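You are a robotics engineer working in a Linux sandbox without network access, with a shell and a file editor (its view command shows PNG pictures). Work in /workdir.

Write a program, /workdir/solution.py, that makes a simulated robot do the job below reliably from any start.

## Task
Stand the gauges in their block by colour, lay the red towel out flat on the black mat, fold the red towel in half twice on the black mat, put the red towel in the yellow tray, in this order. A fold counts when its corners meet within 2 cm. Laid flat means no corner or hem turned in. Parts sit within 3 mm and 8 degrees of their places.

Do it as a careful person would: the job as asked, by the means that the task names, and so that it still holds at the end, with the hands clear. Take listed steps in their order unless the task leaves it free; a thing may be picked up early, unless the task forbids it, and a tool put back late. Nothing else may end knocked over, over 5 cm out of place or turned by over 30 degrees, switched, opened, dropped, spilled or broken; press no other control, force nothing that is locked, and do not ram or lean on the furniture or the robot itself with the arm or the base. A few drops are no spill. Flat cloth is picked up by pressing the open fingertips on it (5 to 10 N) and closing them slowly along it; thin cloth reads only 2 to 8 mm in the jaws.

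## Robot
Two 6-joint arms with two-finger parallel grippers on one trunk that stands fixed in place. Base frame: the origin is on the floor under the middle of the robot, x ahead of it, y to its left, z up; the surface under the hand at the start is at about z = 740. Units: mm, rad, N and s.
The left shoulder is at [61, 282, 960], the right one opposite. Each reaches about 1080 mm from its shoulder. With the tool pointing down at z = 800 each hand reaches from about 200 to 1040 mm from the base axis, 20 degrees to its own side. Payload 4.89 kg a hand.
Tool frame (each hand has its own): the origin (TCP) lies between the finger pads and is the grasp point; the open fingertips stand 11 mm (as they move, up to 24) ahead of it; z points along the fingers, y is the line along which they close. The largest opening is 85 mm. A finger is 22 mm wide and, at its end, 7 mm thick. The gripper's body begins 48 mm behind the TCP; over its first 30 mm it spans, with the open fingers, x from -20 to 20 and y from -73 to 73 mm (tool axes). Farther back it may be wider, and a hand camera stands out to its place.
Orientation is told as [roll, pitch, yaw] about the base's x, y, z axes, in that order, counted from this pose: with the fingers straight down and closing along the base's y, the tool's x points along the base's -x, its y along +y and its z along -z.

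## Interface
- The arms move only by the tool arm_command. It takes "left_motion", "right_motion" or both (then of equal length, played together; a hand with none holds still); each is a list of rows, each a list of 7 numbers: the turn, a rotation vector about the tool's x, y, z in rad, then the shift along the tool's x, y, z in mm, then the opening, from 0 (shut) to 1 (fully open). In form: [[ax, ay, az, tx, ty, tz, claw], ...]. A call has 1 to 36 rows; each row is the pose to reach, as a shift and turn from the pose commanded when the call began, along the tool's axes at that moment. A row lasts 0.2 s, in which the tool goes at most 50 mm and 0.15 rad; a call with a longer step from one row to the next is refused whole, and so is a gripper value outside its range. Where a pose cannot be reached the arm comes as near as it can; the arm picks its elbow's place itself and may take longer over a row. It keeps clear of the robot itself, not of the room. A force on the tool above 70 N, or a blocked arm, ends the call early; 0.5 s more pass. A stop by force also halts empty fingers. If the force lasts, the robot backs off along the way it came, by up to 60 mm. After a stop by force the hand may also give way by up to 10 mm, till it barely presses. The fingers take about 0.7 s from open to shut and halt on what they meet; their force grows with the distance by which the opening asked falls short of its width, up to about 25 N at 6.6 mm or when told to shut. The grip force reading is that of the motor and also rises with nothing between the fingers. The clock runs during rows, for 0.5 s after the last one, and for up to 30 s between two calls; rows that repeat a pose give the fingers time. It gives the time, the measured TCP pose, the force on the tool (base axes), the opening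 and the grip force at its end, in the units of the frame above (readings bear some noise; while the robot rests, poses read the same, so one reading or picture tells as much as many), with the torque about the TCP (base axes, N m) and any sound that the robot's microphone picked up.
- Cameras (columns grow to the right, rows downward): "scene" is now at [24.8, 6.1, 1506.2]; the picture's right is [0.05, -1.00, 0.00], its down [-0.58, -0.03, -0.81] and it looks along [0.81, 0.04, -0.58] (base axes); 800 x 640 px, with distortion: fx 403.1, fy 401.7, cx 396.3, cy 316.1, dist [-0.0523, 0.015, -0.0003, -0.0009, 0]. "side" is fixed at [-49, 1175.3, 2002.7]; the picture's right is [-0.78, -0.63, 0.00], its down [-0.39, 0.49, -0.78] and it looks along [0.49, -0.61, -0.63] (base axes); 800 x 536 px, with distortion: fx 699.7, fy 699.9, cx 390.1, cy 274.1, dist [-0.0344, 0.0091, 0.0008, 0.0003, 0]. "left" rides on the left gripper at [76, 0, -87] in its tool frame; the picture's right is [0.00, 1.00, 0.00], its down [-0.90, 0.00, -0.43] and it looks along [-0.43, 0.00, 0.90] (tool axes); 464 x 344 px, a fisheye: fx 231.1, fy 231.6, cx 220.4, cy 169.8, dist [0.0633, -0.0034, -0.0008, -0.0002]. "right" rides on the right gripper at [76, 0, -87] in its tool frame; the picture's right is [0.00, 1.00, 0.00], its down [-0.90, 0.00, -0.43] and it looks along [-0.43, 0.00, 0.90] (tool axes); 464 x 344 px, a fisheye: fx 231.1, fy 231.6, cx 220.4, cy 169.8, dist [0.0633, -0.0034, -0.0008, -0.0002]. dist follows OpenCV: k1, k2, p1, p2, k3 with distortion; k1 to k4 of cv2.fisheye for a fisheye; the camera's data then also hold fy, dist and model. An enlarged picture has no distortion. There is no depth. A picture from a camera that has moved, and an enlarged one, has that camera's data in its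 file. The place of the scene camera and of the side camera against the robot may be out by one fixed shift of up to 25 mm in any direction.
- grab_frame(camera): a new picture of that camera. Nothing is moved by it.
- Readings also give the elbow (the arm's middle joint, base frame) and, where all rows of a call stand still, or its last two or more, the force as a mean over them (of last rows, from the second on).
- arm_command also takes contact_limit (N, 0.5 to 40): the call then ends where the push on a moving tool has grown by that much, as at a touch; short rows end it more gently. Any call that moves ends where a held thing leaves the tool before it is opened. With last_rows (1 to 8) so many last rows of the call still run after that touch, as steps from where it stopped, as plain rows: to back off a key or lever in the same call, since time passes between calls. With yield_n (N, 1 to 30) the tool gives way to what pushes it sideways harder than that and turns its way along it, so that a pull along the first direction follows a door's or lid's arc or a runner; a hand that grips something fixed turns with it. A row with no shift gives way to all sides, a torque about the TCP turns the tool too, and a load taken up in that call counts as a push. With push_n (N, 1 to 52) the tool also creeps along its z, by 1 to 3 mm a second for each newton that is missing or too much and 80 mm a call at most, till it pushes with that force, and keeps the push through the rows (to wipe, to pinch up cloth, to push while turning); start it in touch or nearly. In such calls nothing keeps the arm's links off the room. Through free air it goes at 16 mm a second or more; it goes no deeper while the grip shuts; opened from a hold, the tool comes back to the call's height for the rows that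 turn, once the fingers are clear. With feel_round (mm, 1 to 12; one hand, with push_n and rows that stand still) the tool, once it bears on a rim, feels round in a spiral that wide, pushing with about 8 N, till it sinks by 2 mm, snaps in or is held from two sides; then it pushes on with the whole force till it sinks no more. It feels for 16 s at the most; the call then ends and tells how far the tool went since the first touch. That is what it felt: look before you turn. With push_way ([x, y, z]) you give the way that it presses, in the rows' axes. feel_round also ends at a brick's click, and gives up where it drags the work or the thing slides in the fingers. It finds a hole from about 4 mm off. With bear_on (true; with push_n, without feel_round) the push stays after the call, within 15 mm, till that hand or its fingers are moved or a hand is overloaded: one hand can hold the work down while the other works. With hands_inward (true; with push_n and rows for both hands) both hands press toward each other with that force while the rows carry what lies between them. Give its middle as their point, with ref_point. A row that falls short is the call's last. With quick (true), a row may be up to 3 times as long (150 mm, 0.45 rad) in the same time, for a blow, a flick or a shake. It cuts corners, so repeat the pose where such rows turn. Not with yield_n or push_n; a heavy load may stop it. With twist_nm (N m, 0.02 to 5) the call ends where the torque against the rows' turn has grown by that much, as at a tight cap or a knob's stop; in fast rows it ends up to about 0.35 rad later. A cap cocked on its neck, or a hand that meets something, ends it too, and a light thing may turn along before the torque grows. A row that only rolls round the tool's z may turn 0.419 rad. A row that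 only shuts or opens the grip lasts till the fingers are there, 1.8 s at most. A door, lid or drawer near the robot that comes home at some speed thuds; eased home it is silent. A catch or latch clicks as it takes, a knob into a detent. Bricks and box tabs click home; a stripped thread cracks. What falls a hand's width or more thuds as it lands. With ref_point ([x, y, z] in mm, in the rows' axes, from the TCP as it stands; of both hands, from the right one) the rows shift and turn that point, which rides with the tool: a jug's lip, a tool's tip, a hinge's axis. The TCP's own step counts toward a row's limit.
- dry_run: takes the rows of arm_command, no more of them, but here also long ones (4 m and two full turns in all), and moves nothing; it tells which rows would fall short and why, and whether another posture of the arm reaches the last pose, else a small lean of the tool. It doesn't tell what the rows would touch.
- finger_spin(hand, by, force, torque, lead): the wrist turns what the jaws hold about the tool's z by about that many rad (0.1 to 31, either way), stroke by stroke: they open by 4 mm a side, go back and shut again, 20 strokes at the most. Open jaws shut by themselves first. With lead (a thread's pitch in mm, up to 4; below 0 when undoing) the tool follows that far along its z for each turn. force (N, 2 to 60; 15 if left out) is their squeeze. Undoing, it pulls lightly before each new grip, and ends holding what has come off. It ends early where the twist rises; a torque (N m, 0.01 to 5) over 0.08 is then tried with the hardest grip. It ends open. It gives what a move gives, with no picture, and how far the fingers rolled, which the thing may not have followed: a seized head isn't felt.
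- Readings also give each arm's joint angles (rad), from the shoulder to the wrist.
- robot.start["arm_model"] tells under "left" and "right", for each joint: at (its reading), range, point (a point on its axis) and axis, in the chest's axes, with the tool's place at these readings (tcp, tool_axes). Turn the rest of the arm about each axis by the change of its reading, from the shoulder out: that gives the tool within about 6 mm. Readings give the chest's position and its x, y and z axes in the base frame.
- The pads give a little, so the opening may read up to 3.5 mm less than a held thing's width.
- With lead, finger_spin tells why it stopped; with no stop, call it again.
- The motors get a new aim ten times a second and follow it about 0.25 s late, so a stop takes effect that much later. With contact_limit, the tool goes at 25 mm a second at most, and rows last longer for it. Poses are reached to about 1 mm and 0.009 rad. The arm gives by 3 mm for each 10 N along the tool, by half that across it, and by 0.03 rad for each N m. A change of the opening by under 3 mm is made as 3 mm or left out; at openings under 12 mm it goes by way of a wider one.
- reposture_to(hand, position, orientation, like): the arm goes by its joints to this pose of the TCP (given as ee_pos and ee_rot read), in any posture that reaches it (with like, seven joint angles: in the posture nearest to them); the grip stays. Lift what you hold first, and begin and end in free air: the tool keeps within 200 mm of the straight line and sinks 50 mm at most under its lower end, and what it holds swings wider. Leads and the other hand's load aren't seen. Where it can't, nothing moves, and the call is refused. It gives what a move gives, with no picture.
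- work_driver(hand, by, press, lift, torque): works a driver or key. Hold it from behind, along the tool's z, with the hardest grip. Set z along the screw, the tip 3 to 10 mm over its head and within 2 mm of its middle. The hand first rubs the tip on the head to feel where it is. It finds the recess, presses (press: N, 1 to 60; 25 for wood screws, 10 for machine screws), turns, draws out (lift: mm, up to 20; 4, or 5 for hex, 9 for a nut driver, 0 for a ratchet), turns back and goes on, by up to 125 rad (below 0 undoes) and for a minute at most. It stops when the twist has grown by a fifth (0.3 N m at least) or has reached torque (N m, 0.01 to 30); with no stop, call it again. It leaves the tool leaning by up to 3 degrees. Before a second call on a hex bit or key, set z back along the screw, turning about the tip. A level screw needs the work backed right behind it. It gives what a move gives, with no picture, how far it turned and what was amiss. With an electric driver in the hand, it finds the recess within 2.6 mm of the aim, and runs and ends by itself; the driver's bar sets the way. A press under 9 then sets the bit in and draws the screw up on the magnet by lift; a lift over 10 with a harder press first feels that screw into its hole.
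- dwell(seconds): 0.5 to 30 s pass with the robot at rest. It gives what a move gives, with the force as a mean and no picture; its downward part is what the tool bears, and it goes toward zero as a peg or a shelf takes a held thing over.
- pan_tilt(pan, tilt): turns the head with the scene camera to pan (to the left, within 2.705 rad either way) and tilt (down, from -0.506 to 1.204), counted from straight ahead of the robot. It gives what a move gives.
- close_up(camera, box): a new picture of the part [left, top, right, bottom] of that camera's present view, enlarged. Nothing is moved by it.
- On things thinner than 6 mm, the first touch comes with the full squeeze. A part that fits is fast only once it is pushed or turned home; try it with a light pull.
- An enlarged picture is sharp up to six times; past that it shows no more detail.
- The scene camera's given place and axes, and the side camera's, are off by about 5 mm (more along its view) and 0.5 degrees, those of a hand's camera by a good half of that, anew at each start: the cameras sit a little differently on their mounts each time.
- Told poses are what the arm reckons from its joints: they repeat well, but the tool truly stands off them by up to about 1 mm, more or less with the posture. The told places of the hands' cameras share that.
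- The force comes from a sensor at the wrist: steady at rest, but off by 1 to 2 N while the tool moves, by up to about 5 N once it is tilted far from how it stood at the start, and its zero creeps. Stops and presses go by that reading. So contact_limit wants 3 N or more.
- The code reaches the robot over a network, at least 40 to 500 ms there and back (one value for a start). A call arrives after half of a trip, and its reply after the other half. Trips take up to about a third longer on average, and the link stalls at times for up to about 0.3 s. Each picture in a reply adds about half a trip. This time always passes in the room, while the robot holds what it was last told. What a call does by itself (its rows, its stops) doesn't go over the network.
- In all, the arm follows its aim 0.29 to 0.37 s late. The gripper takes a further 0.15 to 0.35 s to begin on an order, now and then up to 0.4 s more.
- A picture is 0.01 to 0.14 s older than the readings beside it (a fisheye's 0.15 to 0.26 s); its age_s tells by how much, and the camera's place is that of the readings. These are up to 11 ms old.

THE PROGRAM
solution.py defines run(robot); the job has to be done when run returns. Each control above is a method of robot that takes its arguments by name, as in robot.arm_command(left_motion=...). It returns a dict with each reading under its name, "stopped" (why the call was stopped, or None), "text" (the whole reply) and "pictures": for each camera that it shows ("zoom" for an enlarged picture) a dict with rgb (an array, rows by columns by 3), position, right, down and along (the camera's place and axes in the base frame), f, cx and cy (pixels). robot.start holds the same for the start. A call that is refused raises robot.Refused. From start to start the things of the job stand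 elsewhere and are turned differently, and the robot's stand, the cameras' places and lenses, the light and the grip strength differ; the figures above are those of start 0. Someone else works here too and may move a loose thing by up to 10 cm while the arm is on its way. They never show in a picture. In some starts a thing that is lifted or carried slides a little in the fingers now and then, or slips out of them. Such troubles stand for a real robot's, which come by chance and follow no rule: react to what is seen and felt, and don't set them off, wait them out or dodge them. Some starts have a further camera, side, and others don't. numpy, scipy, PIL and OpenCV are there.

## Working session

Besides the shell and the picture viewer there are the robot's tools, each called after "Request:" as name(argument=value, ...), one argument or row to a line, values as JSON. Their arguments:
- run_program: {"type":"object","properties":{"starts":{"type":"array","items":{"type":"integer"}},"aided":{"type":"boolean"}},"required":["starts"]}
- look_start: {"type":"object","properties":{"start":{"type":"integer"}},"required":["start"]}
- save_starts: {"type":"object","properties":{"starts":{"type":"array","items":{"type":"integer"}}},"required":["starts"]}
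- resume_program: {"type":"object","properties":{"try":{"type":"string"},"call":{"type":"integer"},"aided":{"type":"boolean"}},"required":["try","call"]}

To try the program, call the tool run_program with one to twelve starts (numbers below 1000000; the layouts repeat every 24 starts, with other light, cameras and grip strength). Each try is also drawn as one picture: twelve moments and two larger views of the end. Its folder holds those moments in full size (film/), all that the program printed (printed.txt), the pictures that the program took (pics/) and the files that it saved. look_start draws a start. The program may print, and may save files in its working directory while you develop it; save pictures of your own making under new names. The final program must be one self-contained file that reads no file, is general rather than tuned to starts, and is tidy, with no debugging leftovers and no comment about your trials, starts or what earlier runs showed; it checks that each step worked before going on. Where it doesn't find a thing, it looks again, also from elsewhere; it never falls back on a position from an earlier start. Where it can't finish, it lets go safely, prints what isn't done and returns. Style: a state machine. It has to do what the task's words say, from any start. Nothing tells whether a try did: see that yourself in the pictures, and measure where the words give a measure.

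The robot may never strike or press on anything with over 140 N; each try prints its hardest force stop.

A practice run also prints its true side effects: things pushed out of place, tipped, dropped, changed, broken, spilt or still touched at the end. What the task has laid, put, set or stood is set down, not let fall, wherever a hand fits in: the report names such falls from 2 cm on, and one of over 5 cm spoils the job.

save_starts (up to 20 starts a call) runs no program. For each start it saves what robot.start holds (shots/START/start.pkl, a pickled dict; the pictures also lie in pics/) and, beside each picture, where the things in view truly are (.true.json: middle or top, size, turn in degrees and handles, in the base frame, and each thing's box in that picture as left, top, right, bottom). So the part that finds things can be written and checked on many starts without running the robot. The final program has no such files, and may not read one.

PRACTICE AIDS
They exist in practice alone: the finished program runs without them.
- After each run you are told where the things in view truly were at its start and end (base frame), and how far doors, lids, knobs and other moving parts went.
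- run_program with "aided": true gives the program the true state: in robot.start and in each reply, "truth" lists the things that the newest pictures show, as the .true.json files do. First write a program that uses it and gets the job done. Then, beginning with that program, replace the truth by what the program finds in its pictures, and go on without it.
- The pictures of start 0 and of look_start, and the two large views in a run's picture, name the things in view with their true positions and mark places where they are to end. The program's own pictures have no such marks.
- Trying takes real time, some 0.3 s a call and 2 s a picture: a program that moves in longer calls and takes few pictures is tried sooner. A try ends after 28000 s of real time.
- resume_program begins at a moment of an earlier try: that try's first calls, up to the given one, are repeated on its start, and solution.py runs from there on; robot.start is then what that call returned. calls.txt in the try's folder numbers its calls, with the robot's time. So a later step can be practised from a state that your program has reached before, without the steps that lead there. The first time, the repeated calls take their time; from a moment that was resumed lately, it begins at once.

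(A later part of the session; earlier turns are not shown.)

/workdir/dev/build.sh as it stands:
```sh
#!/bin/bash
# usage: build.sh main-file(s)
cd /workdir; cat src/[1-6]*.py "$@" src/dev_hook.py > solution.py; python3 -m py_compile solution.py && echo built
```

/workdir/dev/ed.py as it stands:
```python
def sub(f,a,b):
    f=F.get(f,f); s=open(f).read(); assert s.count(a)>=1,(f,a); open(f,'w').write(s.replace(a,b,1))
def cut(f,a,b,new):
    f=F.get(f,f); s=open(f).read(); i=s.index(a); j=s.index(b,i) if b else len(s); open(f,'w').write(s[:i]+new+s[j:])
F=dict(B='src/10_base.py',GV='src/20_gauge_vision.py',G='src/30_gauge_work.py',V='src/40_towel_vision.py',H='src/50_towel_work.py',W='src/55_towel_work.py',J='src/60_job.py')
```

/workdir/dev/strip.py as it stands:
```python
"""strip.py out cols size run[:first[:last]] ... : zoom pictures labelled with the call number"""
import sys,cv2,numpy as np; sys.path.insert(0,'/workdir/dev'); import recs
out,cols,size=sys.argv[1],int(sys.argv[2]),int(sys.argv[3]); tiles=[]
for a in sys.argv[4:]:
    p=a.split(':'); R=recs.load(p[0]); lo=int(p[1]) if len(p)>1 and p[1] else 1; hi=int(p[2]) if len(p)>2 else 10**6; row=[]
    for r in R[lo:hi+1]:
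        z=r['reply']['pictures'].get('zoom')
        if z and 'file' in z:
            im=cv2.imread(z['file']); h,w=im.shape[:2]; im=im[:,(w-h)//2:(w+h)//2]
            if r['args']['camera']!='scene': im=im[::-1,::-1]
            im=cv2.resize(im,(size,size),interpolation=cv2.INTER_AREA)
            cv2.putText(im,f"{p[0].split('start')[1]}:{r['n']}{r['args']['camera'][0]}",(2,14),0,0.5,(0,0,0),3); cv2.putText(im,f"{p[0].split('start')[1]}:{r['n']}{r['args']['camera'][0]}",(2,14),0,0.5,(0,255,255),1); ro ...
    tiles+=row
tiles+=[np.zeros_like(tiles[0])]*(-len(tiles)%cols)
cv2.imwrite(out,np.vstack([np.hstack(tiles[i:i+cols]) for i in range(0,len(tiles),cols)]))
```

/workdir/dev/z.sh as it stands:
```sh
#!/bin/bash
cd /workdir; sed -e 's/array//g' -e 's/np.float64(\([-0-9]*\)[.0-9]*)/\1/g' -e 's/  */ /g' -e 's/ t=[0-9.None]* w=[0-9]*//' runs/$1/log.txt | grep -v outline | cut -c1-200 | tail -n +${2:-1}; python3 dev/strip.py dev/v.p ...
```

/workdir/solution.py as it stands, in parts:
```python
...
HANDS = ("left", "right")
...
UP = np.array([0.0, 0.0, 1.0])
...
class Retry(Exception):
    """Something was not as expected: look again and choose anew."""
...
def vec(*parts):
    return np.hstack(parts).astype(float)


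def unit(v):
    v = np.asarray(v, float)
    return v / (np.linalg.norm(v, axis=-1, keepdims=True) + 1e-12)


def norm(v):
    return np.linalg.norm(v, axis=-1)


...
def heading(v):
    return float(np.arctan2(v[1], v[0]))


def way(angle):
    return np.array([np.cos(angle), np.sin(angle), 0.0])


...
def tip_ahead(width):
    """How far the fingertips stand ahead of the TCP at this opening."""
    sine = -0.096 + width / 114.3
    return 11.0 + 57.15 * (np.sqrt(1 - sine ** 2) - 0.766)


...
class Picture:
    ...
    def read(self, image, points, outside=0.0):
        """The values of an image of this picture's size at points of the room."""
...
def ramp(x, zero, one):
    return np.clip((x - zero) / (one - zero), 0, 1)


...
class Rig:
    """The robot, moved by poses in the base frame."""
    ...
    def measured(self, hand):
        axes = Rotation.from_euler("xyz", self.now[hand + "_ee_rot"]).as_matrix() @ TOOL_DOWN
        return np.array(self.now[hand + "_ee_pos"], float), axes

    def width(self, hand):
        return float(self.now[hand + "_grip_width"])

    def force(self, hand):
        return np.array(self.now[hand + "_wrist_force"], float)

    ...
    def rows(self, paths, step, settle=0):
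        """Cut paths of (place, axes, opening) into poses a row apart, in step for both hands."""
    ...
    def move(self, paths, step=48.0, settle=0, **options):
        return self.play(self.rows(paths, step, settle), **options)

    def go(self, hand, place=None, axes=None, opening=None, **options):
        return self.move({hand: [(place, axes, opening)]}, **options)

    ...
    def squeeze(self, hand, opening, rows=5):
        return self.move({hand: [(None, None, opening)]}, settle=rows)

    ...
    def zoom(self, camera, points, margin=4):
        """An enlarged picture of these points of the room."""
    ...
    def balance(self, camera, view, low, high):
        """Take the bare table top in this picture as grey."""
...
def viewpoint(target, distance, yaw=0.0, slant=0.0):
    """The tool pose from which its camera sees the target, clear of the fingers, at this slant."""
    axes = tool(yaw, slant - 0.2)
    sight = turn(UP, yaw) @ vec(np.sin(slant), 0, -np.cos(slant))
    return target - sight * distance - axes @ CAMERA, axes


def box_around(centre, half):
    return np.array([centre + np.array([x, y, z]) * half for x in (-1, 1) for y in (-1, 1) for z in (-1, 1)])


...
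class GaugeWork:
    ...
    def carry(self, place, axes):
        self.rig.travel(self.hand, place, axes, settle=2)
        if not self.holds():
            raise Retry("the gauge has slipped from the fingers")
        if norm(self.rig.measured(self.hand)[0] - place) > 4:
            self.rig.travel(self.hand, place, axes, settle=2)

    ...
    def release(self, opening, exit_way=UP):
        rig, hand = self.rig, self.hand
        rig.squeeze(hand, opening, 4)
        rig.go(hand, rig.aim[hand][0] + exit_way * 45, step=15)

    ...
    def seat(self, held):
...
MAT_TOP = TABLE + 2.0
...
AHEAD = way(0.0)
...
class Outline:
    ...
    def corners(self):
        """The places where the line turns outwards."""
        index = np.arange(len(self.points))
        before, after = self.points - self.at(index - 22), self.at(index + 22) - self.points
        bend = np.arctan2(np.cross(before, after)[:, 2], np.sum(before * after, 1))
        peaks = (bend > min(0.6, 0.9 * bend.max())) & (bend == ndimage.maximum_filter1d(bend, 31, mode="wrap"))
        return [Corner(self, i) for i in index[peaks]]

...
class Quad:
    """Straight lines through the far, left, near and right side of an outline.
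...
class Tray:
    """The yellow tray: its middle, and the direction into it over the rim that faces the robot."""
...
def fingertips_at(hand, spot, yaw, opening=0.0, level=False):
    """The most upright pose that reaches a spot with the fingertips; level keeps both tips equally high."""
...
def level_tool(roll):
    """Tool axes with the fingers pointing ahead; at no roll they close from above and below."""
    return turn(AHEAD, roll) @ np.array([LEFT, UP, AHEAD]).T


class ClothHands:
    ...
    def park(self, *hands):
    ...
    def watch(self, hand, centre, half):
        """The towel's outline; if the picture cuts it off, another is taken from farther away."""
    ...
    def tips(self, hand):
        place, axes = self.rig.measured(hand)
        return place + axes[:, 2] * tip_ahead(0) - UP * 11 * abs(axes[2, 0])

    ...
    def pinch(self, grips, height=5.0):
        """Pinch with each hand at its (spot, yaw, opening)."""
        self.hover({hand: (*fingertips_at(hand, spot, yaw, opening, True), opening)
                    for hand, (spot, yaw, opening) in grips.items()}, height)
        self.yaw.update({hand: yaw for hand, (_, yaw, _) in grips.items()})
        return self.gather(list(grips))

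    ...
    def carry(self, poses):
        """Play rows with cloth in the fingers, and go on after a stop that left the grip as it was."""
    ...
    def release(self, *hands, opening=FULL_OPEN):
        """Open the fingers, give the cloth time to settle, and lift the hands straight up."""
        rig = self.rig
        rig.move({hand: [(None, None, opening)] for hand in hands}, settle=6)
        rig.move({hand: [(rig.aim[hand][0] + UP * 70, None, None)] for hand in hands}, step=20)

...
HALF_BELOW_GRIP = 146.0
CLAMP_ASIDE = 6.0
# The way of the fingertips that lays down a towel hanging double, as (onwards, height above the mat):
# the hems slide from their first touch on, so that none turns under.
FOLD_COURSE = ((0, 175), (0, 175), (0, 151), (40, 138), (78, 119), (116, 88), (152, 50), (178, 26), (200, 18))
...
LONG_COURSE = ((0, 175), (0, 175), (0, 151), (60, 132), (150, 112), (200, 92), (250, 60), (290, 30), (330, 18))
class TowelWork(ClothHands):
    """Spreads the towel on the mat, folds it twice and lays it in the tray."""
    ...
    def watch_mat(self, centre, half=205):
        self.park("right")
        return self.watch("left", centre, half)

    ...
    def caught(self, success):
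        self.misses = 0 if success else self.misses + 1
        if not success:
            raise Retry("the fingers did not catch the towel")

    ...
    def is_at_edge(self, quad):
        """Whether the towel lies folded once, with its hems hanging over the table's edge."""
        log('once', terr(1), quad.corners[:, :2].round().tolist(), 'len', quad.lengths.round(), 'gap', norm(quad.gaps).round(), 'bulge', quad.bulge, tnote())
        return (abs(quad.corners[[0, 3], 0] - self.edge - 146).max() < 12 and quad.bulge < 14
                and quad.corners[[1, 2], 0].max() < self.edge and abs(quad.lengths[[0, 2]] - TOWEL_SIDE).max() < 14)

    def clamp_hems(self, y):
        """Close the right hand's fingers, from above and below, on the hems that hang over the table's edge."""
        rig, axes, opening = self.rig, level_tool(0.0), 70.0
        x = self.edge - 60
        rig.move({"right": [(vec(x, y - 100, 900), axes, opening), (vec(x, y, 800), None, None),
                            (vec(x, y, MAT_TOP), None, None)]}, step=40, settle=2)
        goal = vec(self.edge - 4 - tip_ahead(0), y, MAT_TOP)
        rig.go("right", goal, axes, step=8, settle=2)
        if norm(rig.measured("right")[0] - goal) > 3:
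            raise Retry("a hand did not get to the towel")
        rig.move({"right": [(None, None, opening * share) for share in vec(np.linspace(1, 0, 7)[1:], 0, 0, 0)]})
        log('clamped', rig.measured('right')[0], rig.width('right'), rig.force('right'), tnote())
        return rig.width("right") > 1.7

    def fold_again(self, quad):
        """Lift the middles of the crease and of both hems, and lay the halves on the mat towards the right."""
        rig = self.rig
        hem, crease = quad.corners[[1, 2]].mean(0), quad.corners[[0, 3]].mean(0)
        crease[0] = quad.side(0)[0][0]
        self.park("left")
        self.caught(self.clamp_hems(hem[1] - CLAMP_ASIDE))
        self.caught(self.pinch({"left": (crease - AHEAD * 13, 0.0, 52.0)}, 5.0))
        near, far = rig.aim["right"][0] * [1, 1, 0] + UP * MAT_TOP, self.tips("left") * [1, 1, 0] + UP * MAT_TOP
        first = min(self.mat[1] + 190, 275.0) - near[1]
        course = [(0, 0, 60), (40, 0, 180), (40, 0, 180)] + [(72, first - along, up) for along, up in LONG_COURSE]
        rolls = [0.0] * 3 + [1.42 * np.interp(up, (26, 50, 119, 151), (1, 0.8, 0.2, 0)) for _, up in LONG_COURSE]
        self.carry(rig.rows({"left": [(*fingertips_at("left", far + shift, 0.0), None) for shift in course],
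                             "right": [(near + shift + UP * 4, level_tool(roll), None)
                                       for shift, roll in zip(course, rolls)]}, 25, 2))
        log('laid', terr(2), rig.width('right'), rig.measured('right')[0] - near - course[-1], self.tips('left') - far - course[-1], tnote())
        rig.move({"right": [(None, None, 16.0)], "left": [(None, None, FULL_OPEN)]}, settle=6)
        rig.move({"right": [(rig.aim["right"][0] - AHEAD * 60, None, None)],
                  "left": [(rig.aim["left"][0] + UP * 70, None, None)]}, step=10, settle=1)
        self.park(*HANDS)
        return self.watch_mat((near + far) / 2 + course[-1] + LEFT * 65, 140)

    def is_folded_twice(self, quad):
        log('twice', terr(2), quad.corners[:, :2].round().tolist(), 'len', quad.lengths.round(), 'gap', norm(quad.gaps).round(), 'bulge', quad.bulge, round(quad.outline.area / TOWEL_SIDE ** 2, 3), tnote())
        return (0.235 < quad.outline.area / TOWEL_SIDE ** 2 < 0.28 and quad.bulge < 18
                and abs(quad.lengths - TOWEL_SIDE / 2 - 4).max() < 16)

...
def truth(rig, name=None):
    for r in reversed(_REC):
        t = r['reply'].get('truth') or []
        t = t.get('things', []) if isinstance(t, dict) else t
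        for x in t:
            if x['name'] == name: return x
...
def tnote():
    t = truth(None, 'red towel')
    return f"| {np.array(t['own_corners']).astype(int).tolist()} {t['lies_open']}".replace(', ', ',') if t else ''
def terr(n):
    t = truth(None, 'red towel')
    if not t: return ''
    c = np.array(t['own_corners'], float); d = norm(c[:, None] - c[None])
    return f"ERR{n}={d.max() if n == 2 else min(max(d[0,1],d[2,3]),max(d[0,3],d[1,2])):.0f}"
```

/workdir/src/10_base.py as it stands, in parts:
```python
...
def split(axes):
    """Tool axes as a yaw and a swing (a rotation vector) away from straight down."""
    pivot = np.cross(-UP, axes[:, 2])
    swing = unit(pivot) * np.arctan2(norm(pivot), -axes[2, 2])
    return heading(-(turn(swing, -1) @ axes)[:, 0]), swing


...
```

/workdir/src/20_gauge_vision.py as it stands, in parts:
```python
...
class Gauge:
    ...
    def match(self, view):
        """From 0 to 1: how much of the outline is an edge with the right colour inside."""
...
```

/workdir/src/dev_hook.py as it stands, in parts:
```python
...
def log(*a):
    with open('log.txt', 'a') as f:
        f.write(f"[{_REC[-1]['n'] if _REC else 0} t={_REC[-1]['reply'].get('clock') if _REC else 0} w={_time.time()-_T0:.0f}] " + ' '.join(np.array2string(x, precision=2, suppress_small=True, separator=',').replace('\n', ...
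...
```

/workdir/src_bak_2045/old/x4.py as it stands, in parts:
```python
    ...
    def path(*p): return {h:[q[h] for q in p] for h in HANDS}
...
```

```bash
cd /workdir; cat > dev/seq.py <<'EOF'
"""seq.py run start... : per look at a nearly flat towel: action before, true error of each own corner against the best square, z"""
import sys,re,numpy as np
from scipy import optimize
def fit(C):
    best=None
    for sg in (1,-1):
        P=np.array([[1,1],[-1,1],[-1,-1],[1,-1]])[::sg]*162.8
        z=P@[1,1j]; c=C[:,:2]@[1,1j]
        for skip in range(4):
            m=np.arange(4)!=skip; a=np.sum((c[m]-c[m].mean())*np.conj(z[m]-z[m].mean())); a/=abs(a)
            e=abs(c-(c[m].mean()+a*(z-z[m].mean())))
            if best is None or e.sum()<best.sum(): best=e
    return best
for s in sys.argv[2:]:
    out=[]; act=''
    for l in open(f'/workdir/runs/{sys.argv[1]}_start{s}/log.txt'):
        m=re.match(r'\[(\d+) t=\S+ w=(\d+)\] (.*)',l)
        if not m: continue
        n,w,t=m.groups()
        if t.startswith('STATE') and 'judge' not in t: act=t[6:9]
        if t.startswith('turn out'): act=('BR' if 'True' in t else 'RO')+''.join(h[0] for h in re.findall('left|right',t))
        if t.startswith('outline left') and float(t.split()[2])>0.92 and 'True' in t and '|' in t:
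            C=np.array(eval(t.split('| ')[1].rsplit(' ',1)[0]),float); e=fit(C); mid=C.mean(0)
            out.append(f"{n}{act}:"+','.join(f"{k}{'F' if C[k,0]>mid[0] else 'N'}{'L' if C[k,1]>mid[1] else 'R'}{e[k]:.0f}^{C[k,2]-743:.0f}" for k in range(4) if e[k]>9 or C[k,2]>748))
    print(s,' '.join(out))
EOF
python3 dev/seq.py 036 48 49 50 51 52 53 54 55 56 57 58 59
```

```text
48 56lay:3NR10^-2 64BRr: 70BRl:3NR10^-4 77ROr: 83smo: 89smo: 95smo:
49 108smo:2FR28^0 114smo:2FR22^1 120smo:
50 68lay:0NL10^1 75BRlr: 81BRl:1NR12^-7 87smo: 93smo: 99smo: 212lay:0FL11^3,1FR5^20,2NR14^18,3NL54^10 218smo:1FR11^13,2NR9^18,3NL38^11 224smo:1FR7^15,2NR2^17,3NL31^11 230BRl:1FR14^14,2NR6^17,3NL7^11 236smo:1FR3^15,2NR2^11,3NL10^10
51 62lay:1FL10^8,3NR13^16 70BRr:0NL12^-15,1FL3^8,2FR9^0,3NR23^14 84lay:1FL3^11,2FR8^7,3NR10^11 91BRlr:1FL1^11,3NR5^10 99BRr:1FL1^10,3NR6^9 119lay:0NL16^0,1FL11^11,3NR42^0 125smo:1FL6^6 132BRlr:1FL1^6 138smo:1FL2^7 152lay:0NL10^0,1FL7^6,3NR35^0 158smo:1FL1^6,3NR15^0 165BRlr:1FL2^6,3NR16^-2 172ROr:1FL2^6,3NR22^1 180smo:1FL2^6,3NR12^7 186smo:1FL11^6
52 74lay:1NR11^23,2NL25^1,3FL27^0 80smo:1NR21^26 87BRlr:1NR1^7 93smo: 119lay:2NL35^2 125smo: 132BRlr: 146lay:2NL36^2 152smo: 159BRlr: 165BRl:
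53 68lay:0NL11^0,1NR29^0,3FL9^0 74smo: 81BRlr:1NR15^0 87BRl:1NR15^0 94ROr:1NR26^0 100smo:1NR14^4 106smo:1NR8^11 112smo:1NR10^10 118smo:1NR10^11
54 56lay:2NL10^0,3NR56^4 62smo:3NR36^0 69BRlr:3NR41^1 76ROr:3NR38^0 87fin:3NR45^0 94BRlr:3NR36^0 108lay:0FL17^0,2NR14^0,3FR51^0 114smo:3FR43^2 121BRlr:3FR43^2 128ROr:3FR43^0 134smo:3FR41^1 140smo:3FR25^0 146smo:3FR32^0 152smo:3FR25^0 202smo:3FL41^1 208smo:3FL43^1 214BRl:3FL43^2 219ROl:3FL46^0 227BRr:3FL46^0
55 98lay:1FR20^0,2NR22^15,3NL55^18 104smo:1FR20^0,2NR8^8,3NL28^16 111BRlr:2NR1^8,3NL15^21 117smo:2NR2^8,3NL34^22 123smo:2NR1^8,3NL25^23 128ROl:2NR1^8,3NL40^23 139fin:1FR20^0,3NL27^23 147BRr:1FR20^0,3NL27^23 154ROr:1FR29^1,2NR10^1,3NL25^23 185lay:1FR8^6,2NR30^2,3NL8^17 191smo:1FR1^6,3NL8^18 199BRr:1FR1^6,3NL8^18
56 56lay:2NL9^1,3NR26^13 62smo:3NR1^16 130lay:0NL1^7,3FL15^14 136BRl:3FL2^13 142smo:3FL4^11 148smo:3FL4^11 154smo:3FL2^11 160smo:2FR9^0,3FL0^10 166smo:3FL1^10
57 133lay:0FL10^0,1NL13^0,3FR15^0 140BRlr: 147BRlr: 153smo:
58 106smo:0FR34^0,1FL19^0,3NR33^0 112smo:3NR31^0 119BRlr:3NR58^0 125BRl:3NR58^0 136fin:1FL10^0,3NR55^0 150lay:0FL10^0,1NL52^0,3FR17^0 166lay: 173BRlr:
59 91smo:3FR24^0 98BRlr:3FR24^0 105ROr:3FR32^0 111smo:3FR27^0 117smo:3FR24^0 123smo:3FR24^0 134fin:3FR32^0 142BRr:3FR29^0 162smo:3FL22^0 168BRl:3FL22^0 173ROl:3FL41^0 184fin:3FL39^0 190smo:3FL24^0 196smo:3FL24^0 202smo:3FL26^0 208smo:3FL25^0
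```

```bash
cd /workdir; cat > /tmp/e.py <<'EOF'
exec(open('dev/ed.py').read())
cut('W','    def clamp_hems','    def is_folded_twice','''    def clamp_hems(self, y):
        """Close the left hand's fingers, from above and below, on the hems that hang over the table's edge."""
        rig, axes, opening = self.rig, level_tool(0.0), 70.0
        x = self.edge - 60
        rig.move({"left": [(vec(x, y + 60, 900), axes, opening), (vec(x, y, 800), None, None),
                           (vec(x, y, MAT_TOP), None, None)]}, step=40, settle=2)
        goal = vec(self.edge - 4 - tip_ahead(0), y, MAT_TOP)
        rig.go("left", goal, axes, step=8, settle=2)
        if norm(rig.measured("left")[0] - goal) > 3:
            raise Retry("a hand did not get to the towel")
        rig.move({"left": [(None, None, opening * share) for share in vec(np.linspace(1, 0, 7)[1:], 0, 0, 0)]})
        log('clamped', rig.measured('left')[0], rig.width('left'), rig.force('left'), tnote())
        return rig.width("left") > 1.7

    def fold_again(self, quad):
        """Lift the middles of the crease and of both hems, and lay the halves on the mat towards the right."""
        rig = self.rig
        hem, crease = quad.corners[[1, 2]].mean(0), quad.corners[[0, 3]].mean(0)
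        crease[0] = quad.side(0)[0][0]
        self.caught(self.clamp_hems(hem[1] - CLAMP_ASIDE))
        self.caught(self.pinch({"right": (crease - AHEAD * CREASE_INSET, 0.0, 52.0)}, 5.0))
        near, far = (place * [1, 1, 0] + UP * MAT_TOP for place in (rig.aim["left"][0], self.tips("right")))
        first = min(self.mat[1] + 190, 265.0) - near[1]
        course = [(0, 0, 60), (40, 0, 180), (40, 0, 180)] + [(72, first - along, up) for along, up in LONG_COURSE]
        rolls = [0.0] * 3 + [1.42 * np.interp(up, (26, 50, 119, 151), (1, 0.8, 0.2, 0)) for _, up in LONG_COURSE]
        self.carry(rig.rows({"right": [(*fingertips_at("right", far + shift, 0.0), None) for shift in course],
                             "left": [(near + shift + UP * 4, level_tool(roll), None)
                                      for shift, roll in zip(course, rolls)]}, 25, 2))
        log('laid', terr(2), rig.width('left'), rig.measured('left')[0] - near - course[-1], self.tips('right') - far - course[-1], tnote())
        rig.squeeze("left", 16.0)
        rig.go("left", rig.aim["left"][0] - AHEAD * 60, step=10, settle=1)
        log('unclamped', terr(2), tnote())

''')
sub('W','CLAMP_ASIDE = 6.0\n','CLAMP_ASIDE = 6.0\nCREASE_INSET = 10.0\n')
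EOF
python3 /tmp/e.py
cat > src/zlib.py <<'EOF'

# ---- experiments by resume
def begin(robot,seat=None):
    st=dict(robot.start); st['pictures']={c:robot.grab_frame(camera=c)['pictures'][c] for c in ('left','right','scene')}
    st.update({k:v for k,v in robot.dwell(seconds=0.5).items() if k!='pictures'})
    robot.start=st; rig=Rig(robot); w=TowelWork(rig); w.mat=np.array(truth(rig,'black mat')['top'],float); w.edge=600.
    rig.opening={h:0.0 if rig.width(h)<12 else min(85,rig.width(h)) for h in HANDS}
    rig.balance('scene',rig.views['scene'],(620,-500),(1050,550))
    for h in HANDS: rig.balance(h,rig.views[h],(600,-700),(1050,700))
    if seat is not None: rig.seat['left']=np.array(seat)/[1,1,1,57,57,57]
    return rig,w
def own(): return np.array(truth(None,'red towel')['own_corners'],float)
def tipshot(rig,h,half=34):
    p,a=rig.measured(h); return rig.zoom(h,box_around(p+a[:,2]*22,np.array([half,half,20])))
def snap(w,centre,half=(130,180,60)): w.rig.zoom('scene',box_around(centre,np.array(half)))
def true_tray(w,c,deg):
    t=Tray.__new__(Tray); t.centre=vec(c,MAT_TOP); t.inward=way(np.radians(deg+90)); w.tray=t; return t
def diag_stow(w,shots=True):
    rig=w.rig; tray,u=w.tray.centre,w.tray.inward; v=np.cross(UP,u); df=unit(u-v); trail=105.
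    d0=way(w.yaw['right']-np.pi/4)
    def draw(course,step):
        w.carry(rig.rows({'right':[(*fingertips_at('right',s,heading(a)+np.pi/4),None) for s,a in course]},step,2))
        log('drawn',course[-1][0],terr(2),norm(split(rig.measured('right')[1])[1]),rig.width('right'),tnote())
        if shots: snap(w,course[-1][0]-course[-1][1]*100,(130,130,30))
    goal=tray-u*18+df*trail
    first=w.tips('right')-d0*trail; last=goal-df*(trail+290)
    bow,t=norm((last-first)[:2])*0.35,np.linspace(0,1,121)[:,None]
    curve=((1-t)**3*first+3*(1-t)**2*t*(first+d0*bow)+3*(1-t)*t**2*(last-df*bow)+t**3*last)*[1,1,0]
    aheads=unit(np.gradient(curve,axis=0))[10::10]; spots=curve[10::10]+aheads*trail
    spots[:,2]=MAT_TOP+20+34*ramp(norm(spots-spots[-1]),70,0)
    draw(list(zip(spots,aheads)),15)
    draw([(goal-df*b+UP*up,df) for b,up in ((220,56),(140,44))],15)
    draw([(goal-df*b+UP*up,df) for b,up in ((50,28),(0,20))],15)
    w.release('right',opening=30.); log('released',terr(2),tnote())
    w.watch('right',tray,165)
EOF
grep -h seat runs/036_start48/log.txt
cat > src/z3.py <<'EOF'
def run(robot):
    rig,w=begin(robot,SEAT); true_tray(w,(999,-385),-90)
    quad=Quad(w.watch_mat(vec(670,30),160)); w.is_at_edge(quad)
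    w.fold_again(quad); spot=w.tips('right'); log(spot)
    side=box_around(vec(spot[:2],760),np.array([35,35,22]))
    p,a=viewpoint(vec(spot[:2],755),260,-np.pi/2+0.5,1.0)
    rig.move({'left':[(vec(560,spot[1]+40,900),None,None),(p+UP*60,a,85.),(p,a,85.)]},settle=2)
    rig.zoom('left',side); tipshot(rig,'right')
    low=fingertips_at('right',vec(spot[:2],MAT_TOP+9),0.)[0]
    rig.go('right',low,step=4,settle=2); log('low',rig.force('right'),terr(2),tnote())
    rig.squeeze('right',16.,6); rig.zoom('left',side); tipshot(rig,'right')
    rig.go('right',low+UP*60,step=10,settle=4); rig.zoom('left',side); tipshot(rig,'right',50); log('clear',terr(2),tnote())
    rig.move({'right':[(None,None,36.),(low-UP*1,None,None)]},step=10,settle=2); rig.zoom('left',side)
    rig.move({'right':[(None,None,36*s) for s in vec(np.linspace(1,0,7)[1:],0,0,0)]})
    rig.go('right',low+UP*12,step=6,settle=2); rig.zoom('left',side); tipshot(rig,'right'); log('regrip',rig.width('right'),terr(2),tnote())
    w.park('left'); w.yaw['right']=0.
    diag_stow(w)
EOF
echo "SEAT=$(grep -h seat runs/036_start48/log.txt | sed -E 's/.*seat (\[[^]]*\]).*/\1/')" >> src/z3.py; dev/build.sh src/zlib.py src/z3.py
python3 - <<'EOF'
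import sys; sys.path[:0]=['/workdir']
import solution as S, numpy as np
for d in (940,980,1020,1050,1070,1085,1100):
    try: print(d,round(float(S.norm(S.split(S.fingertips_at('right',S.vec(60+d,-420,762),0.0)[1])[1])),2),end='; ')
    except Exception as e: print(d,e)
print(S.viewpoint(S.vec(807,-110,755),260,-np.pi/2+0.5,1.0)[0])
EOF
```

```text
[15 t=None w=38] block [920.56,370.17,768.12] -2.81 seat [-0.89,-2.47,-1.5 , 0.15, 0.11, 0.29] 0.05
built
940 0.12; 980 0.28; 1020 0.48; 1050 0.64; 1070 0.8; 1085 a part of the towel is out of reach
1100 a part of the towel is out of reach
[757.4164846  -19.23798385 889.38417872]
```

Request:
resume_program(
  try="036_start48",
  call=107,
  aided=true,
)

```text
start 48: the program ran to its end; ended at 415 s after 43 calls; force stops 0; side effects: none; picture: runs/037_start48/film.png
truly, at the start (base frame, mm): red pin gauge middle [699.0, 373.0, 751.0], turned -89.0 degrees; orange pin gauge middle [831.0, 287.0, 751.0], turned 4.0 degrees; yellow pin gauge middle [700.0, 322.0, 770.0], turned -101.0 degrees; green pin gauge middle [691.0, 480.0, 770.0], turned 111.0 degrees; blue pin gauge middle [637.0, 313.0, 770.0], turned -44.0 degrees; black pin gauge middle [809.0, 382.0, 774.0], turned -92.0 degrees; red towel middle [695.0, -354.0, 760.0], its own corners [[702.0, -393.0, 743.0], [715.0, -438.0, 763.0], [728.0, -441.0, 770.0], [660.0, -225.0, 741.0]], 26% lying open; black mat top [850.0, 30.0, 742.0], turned -90.0 degrees; towel tray top [999.0, -385.0, 744.0], turned -90.0 degrees; grey drip stand middle [782.0, 383.0, 752.0], turned -92.0 degrees
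truly, at the end (base frame, mm): red pin gauge middle [699.0, 373.0, 751.0], turned -89.0 degrees; orange pin gauge middle [831.0, 287.0, 751.0], turned 4.0 degrees; yellow pin gauge middle [700.0, 322.0, 770.0], turned -101.0 degrees; green pin gauge middle [691.0, 480.0, 770.0], turned 111.0 degrees; blue pin gauge middle [637.0, 313.0, 770.0], turned -44.0 degrees; black pin gauge middle [809.0, 382.0, 774.0], turned -92.0 degrees; red towel middle [980.0, -393.0, 748.0], its own corners [[902.0, -318.0, 746.0], [902.0, -312.0, 748.0], [903.0, -314.0, 750.0], [901.0, -320.0, 745.0]], 27% lying open; black mat top [850.0, 30.0, 742.0], turned -90.0 degrees; towel tray top [999.0, -385.0, 744.0], turned -90.0 degrees; yellow tray middle [999.0, -385.0, 755.0], turned -90.0 degrees; grey drip stand middle [782.0, 383.0, 752.0], turned -92.0 degrees
```

```bash
cd /workdir; dev/z.sh 037_start48 1 5 300
```

```text
[6] once ERR1=5 [[750.0, 194.0], [584.0, 195.0], [587.0, -134.0], [747.0, -137.0]] len [331.,166.,330.,161.] gap [1.,7.,8.,0.] bulge 8.78 | [[589,-134,728],[589,194,732],[587,196,732],[587,-131,731]] 
[9] clamped [571.5, 24.6,742.3] 2.80 [ 0.4, 3.5,-1.6] | [[587,-134,730],[588,194,732],[586,195,733],[585,-130,733]] 0.5
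[12] pinched [('right', ([731., 27., 757.]), 2.8)] | [[590,-133,739],[592,194,738],[595,192,741],[593,-127,741]] 0.47
[14] laid ERR2=11 3.20 [1.11,0.9 ,4.9 ] [-0.27,-0.17, 0.27] | [[639,26,744],[638,33,746],[638,33,747],[639,23,743]] 0.24
[16] unclamped ERR2=10 | [[639,26,744],[638,33,746],[638,32,748],[639,23,743]] 0.25
[16] [ 803.1 ,-107.6 , 760.19]
[20] low [-1.1, 0.8, 5.5] ERR2=10 | [[639,26,744],[638,33,746],[638,32,748],[639,23,743]] 0.25
[26] clear ERR2=10 | [[639,26,744],[638,33,746],[638,31,748],[639,23,743]] 0.26
[32] regrip 2.80 ERR2=10 | [[641,26,744],[640,32,746],[640,31,748],[641,23,743]] 0.25
[34] drawn [ 849.37,-254.99, 796. ] ERR2=9 0.00 2.40 | [[703,-119,744],[703,-112,745],[703,-113,748],[702,-121,743]] 0.23
[36] drawn [ 956.25,-360.25, 786. ] ERR2=10 0.00 2.80 | [[798,-234,742],[798,-227,744],[797,-228,745],[797,-236,741]] 0.23
[38] drawn [1055.25,-459.25, 762. ] ERR2=9 0.36 2.80 | [[902,-318,746],[902,-312,748],[902,-314,750],[901,-320,745]] 0.26
[41] released ERR2=9 | [[902,-318,746],[902,-312,748],[903,-314,750],[901,-320,745]] 0.27
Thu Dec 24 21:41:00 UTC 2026
```

View /workdir/dev/v.png

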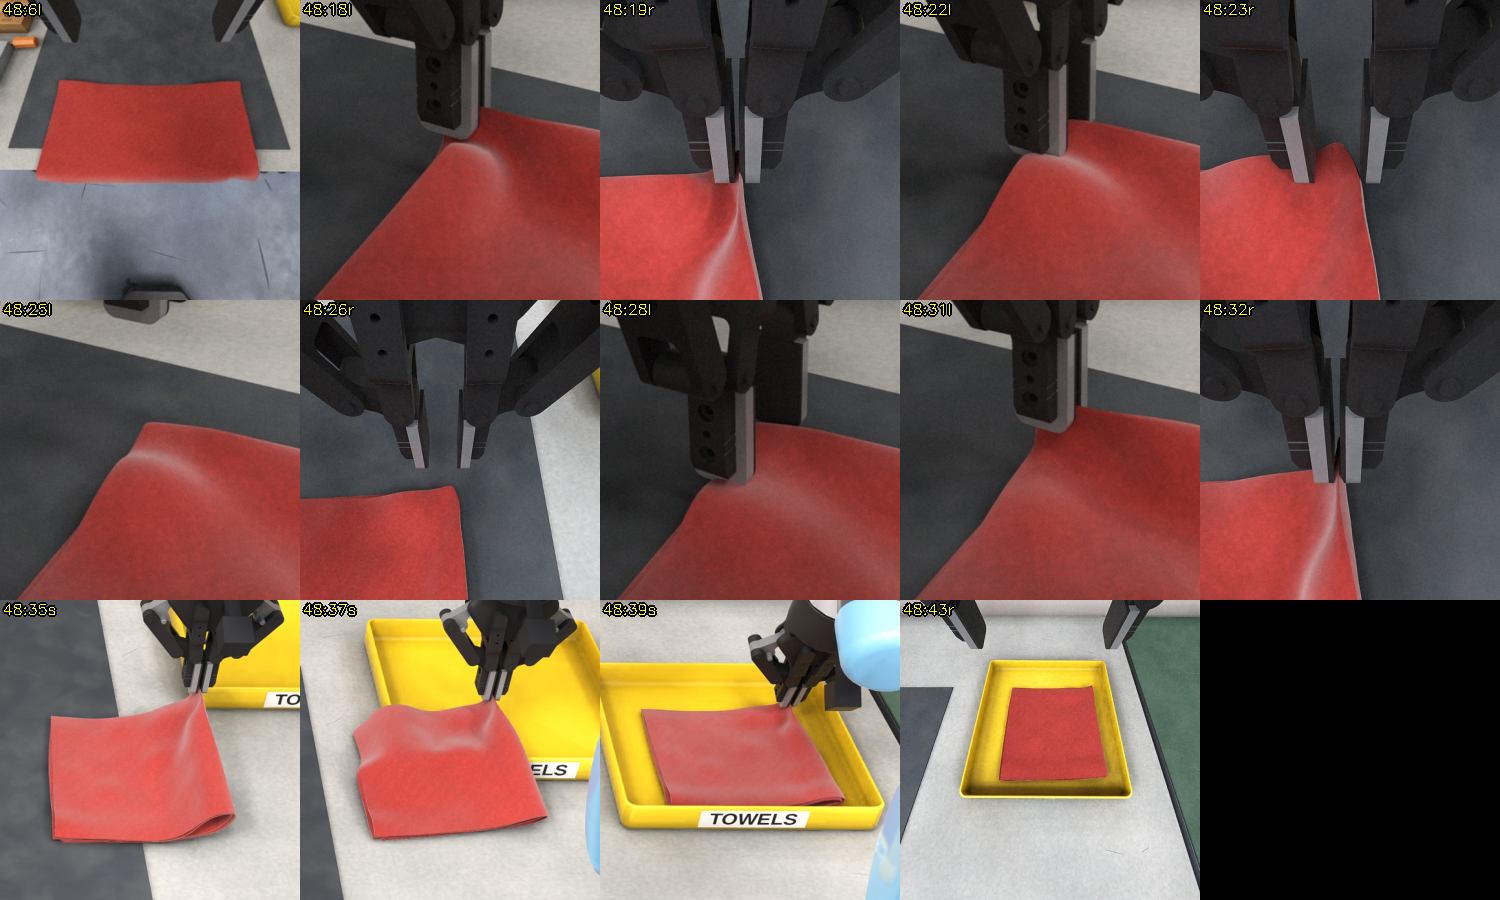

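```bash
cd /workdir && ls -la src dev | head -80 && wc -l src/*.py && cat dev/build.sh && cat dev/ed.py
```

```text
dev:
total 502036
drwxr-xr-x  2 agent agent      4096 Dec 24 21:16 .
drwxr-xr-x 10 agent agent      4096 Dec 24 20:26 ..
-rw-r--r--  1 agent agent      2005 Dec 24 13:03 b1.py
-rw-r--r--  1 agent agent      1477 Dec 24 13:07 b2.py
-rw-r--r--  1 agent agent      1792 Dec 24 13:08 b3.py
-rw-r--r--  1 agent agent      1970 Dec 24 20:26 brief.py
-rwxr-xr-x  1 agent agent       158 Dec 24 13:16 build.sh
-rw-r--r--  1 agent agent      1520 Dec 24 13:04 c1.py
-rw-r--r--  1 agent agent       878 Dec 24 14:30 calls.py
-rw-r--r--  1 agent agent       719 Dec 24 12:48 cat.py
-rw-r--r--  1 agent agent      1073 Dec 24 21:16 dog.py
-rw-r--r--  1 agent agent       970 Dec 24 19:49 e1.py
-rw-r--r--  1 agent agent       429 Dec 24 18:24 ed.py
-rw-r--r--  1 agent agent      1802 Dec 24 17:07 g1.py
-rw-r--r--  1 agent agent       649 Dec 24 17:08 g2.py
-rw-r--r--  1 agent agent      1046 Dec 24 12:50 geo.py
-rw-r--r--  1 agent agent      1324 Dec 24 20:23 h1.py
-rw-r--r--  1 agent agent       875 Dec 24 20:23 h2.py
-rw-r--r--  1 agent agent      1545 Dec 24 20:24 h3.py
-rw-r--r--  1 agent agent      1081 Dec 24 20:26 h4.py
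-rw-r--r--  1 agent agent 504632965 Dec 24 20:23 lays.pkl
-rwxr-xr-x  1 agent agent       131 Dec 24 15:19 lg.sh
-rw-r--r--  1 agent agent   3792571 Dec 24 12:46 m0.png
-rw-r--r--  1 agent agent   3728264 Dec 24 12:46 m1.png
-rw-r--r--  1 agent agent       973 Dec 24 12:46 m1.py
-rw-r--r--  1 agent agent       812 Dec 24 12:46 m2.py
-rw-r--r--  1 agent agent       782 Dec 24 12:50 m3.py
-rw-r--r--  1 agent agent      1997 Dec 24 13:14 p1.py
-rw-r--r--  1 agent agent       848 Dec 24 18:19 q1.py
-rw-r--r--  1 agent agent       819 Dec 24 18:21 q2.py
-rw-r--r--  1 agent agent       747 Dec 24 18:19 r1.py
-rw-r--r--  1 agent agent      1571 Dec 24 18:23 r2.py
-rw-r--r--  1 agent agent       931 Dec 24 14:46 recs.py
-rw-r--r--  1 agent agent      1401 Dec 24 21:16 seq.py
-rw-r--r--  1 agent agent      1089 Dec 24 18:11 sl.py
-rw-r--r--  1 agent agent      1098 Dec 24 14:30 strip.py
-rw-r--r--  1 agent agent       958 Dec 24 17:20 t1.py
-rwxr-xr-x  1 agent agent       333 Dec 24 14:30 tl.sh
-rw-r--r--  1 agent agent     34198 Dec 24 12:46 truths.txt
-rw-r--r--  1 agent agent      1184 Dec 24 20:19 u1.py
-rw-r--r--  1 agent agent   1732241 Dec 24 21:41 v.png
-rwxr-xr-x  1 agent agent       262 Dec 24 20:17 z.sh

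src:
total 152
drwxr-xr-x  3 agent agent  4096 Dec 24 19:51 .
drwxr-xr-x 10 agent agent  4096 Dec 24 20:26 ..
-rw-r--r--  1 agent agent 18646 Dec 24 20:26 10_base.py
-rw-r--r--  1 agent agent 14159 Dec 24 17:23 20_gauge_vision.py
-rw-r--r--  1 agent agent 20698 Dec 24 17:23 30_gauge_work.py
-rw-r--r--  1 agent agent  9479 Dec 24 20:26 40_towel_vision.py
-rw-r--r--  1 agent agent 10401 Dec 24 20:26 50_towel_work.py
-rw-r--r--  1 agent agent 22680 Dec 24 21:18 55_towel_work.py
-rw-r--r--  1 agent agent  6816 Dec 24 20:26 60_job.py
-rw-r--r--  1 agent agent  2400 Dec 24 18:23 dev_hook.py
drwxr-xr-x  2 agent agent  4096 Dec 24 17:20 old
-rw-r--r--  1 agent agent   658 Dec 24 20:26 y1.py
-rw-r--r--  1 agent agent  1799 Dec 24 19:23 z1.py
-rw-r--r--  1 agent agent   520 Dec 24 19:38 z2.py
-rw-r--r--  1 agent agent  1232 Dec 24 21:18 z3.py
-rw-r--r--  1 agent agent  2259 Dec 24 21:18 zlib.py
   423 src/10_base.py
   286 src/20_gauge_vision.py
   398 src/30_gauge_work.py
   183 src/40_towel_vision.py
   204 src/50_towel_work.py
   393 src/55_towel_work.py
   169 src/60_job.py
    48 src/dev_hook.py
    16 src/y1.py
    25 src/z1.py
    10 src/z2.py
    18 src/z3.py
    35 src/zlib.py
  2208 total
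#!/bin/bash
# usage: build.sh main-file(s)
cd /workdir; cat src/[1-6]*.py "$@" src/dev_hook.py > solution.py; python3 -m py_compile solution.py && echo built
def sub(f,a,b):
    f=F.get(f,f); s=open(f).read(); assert s.count(a)>=1,(f,a); open(f,'w').write(s.replace(a,b,1))
def cut(f,a,b,new):
    f=F.get(f,f); s=open(f).read(); i=s.index(a); j=s.index(b,i) if b else len(s); open(f,'w').write(s[:i]+new+s[j:])
F=dict(B='src/10_base.py',GV='src/20_gauge_vision.py',G='src/30_gauge_work.py',V='src/40_towel_vision.py',H='src/50_towel_work.py',W='src/55_towel_work.py',J='src/60_job.py')
```

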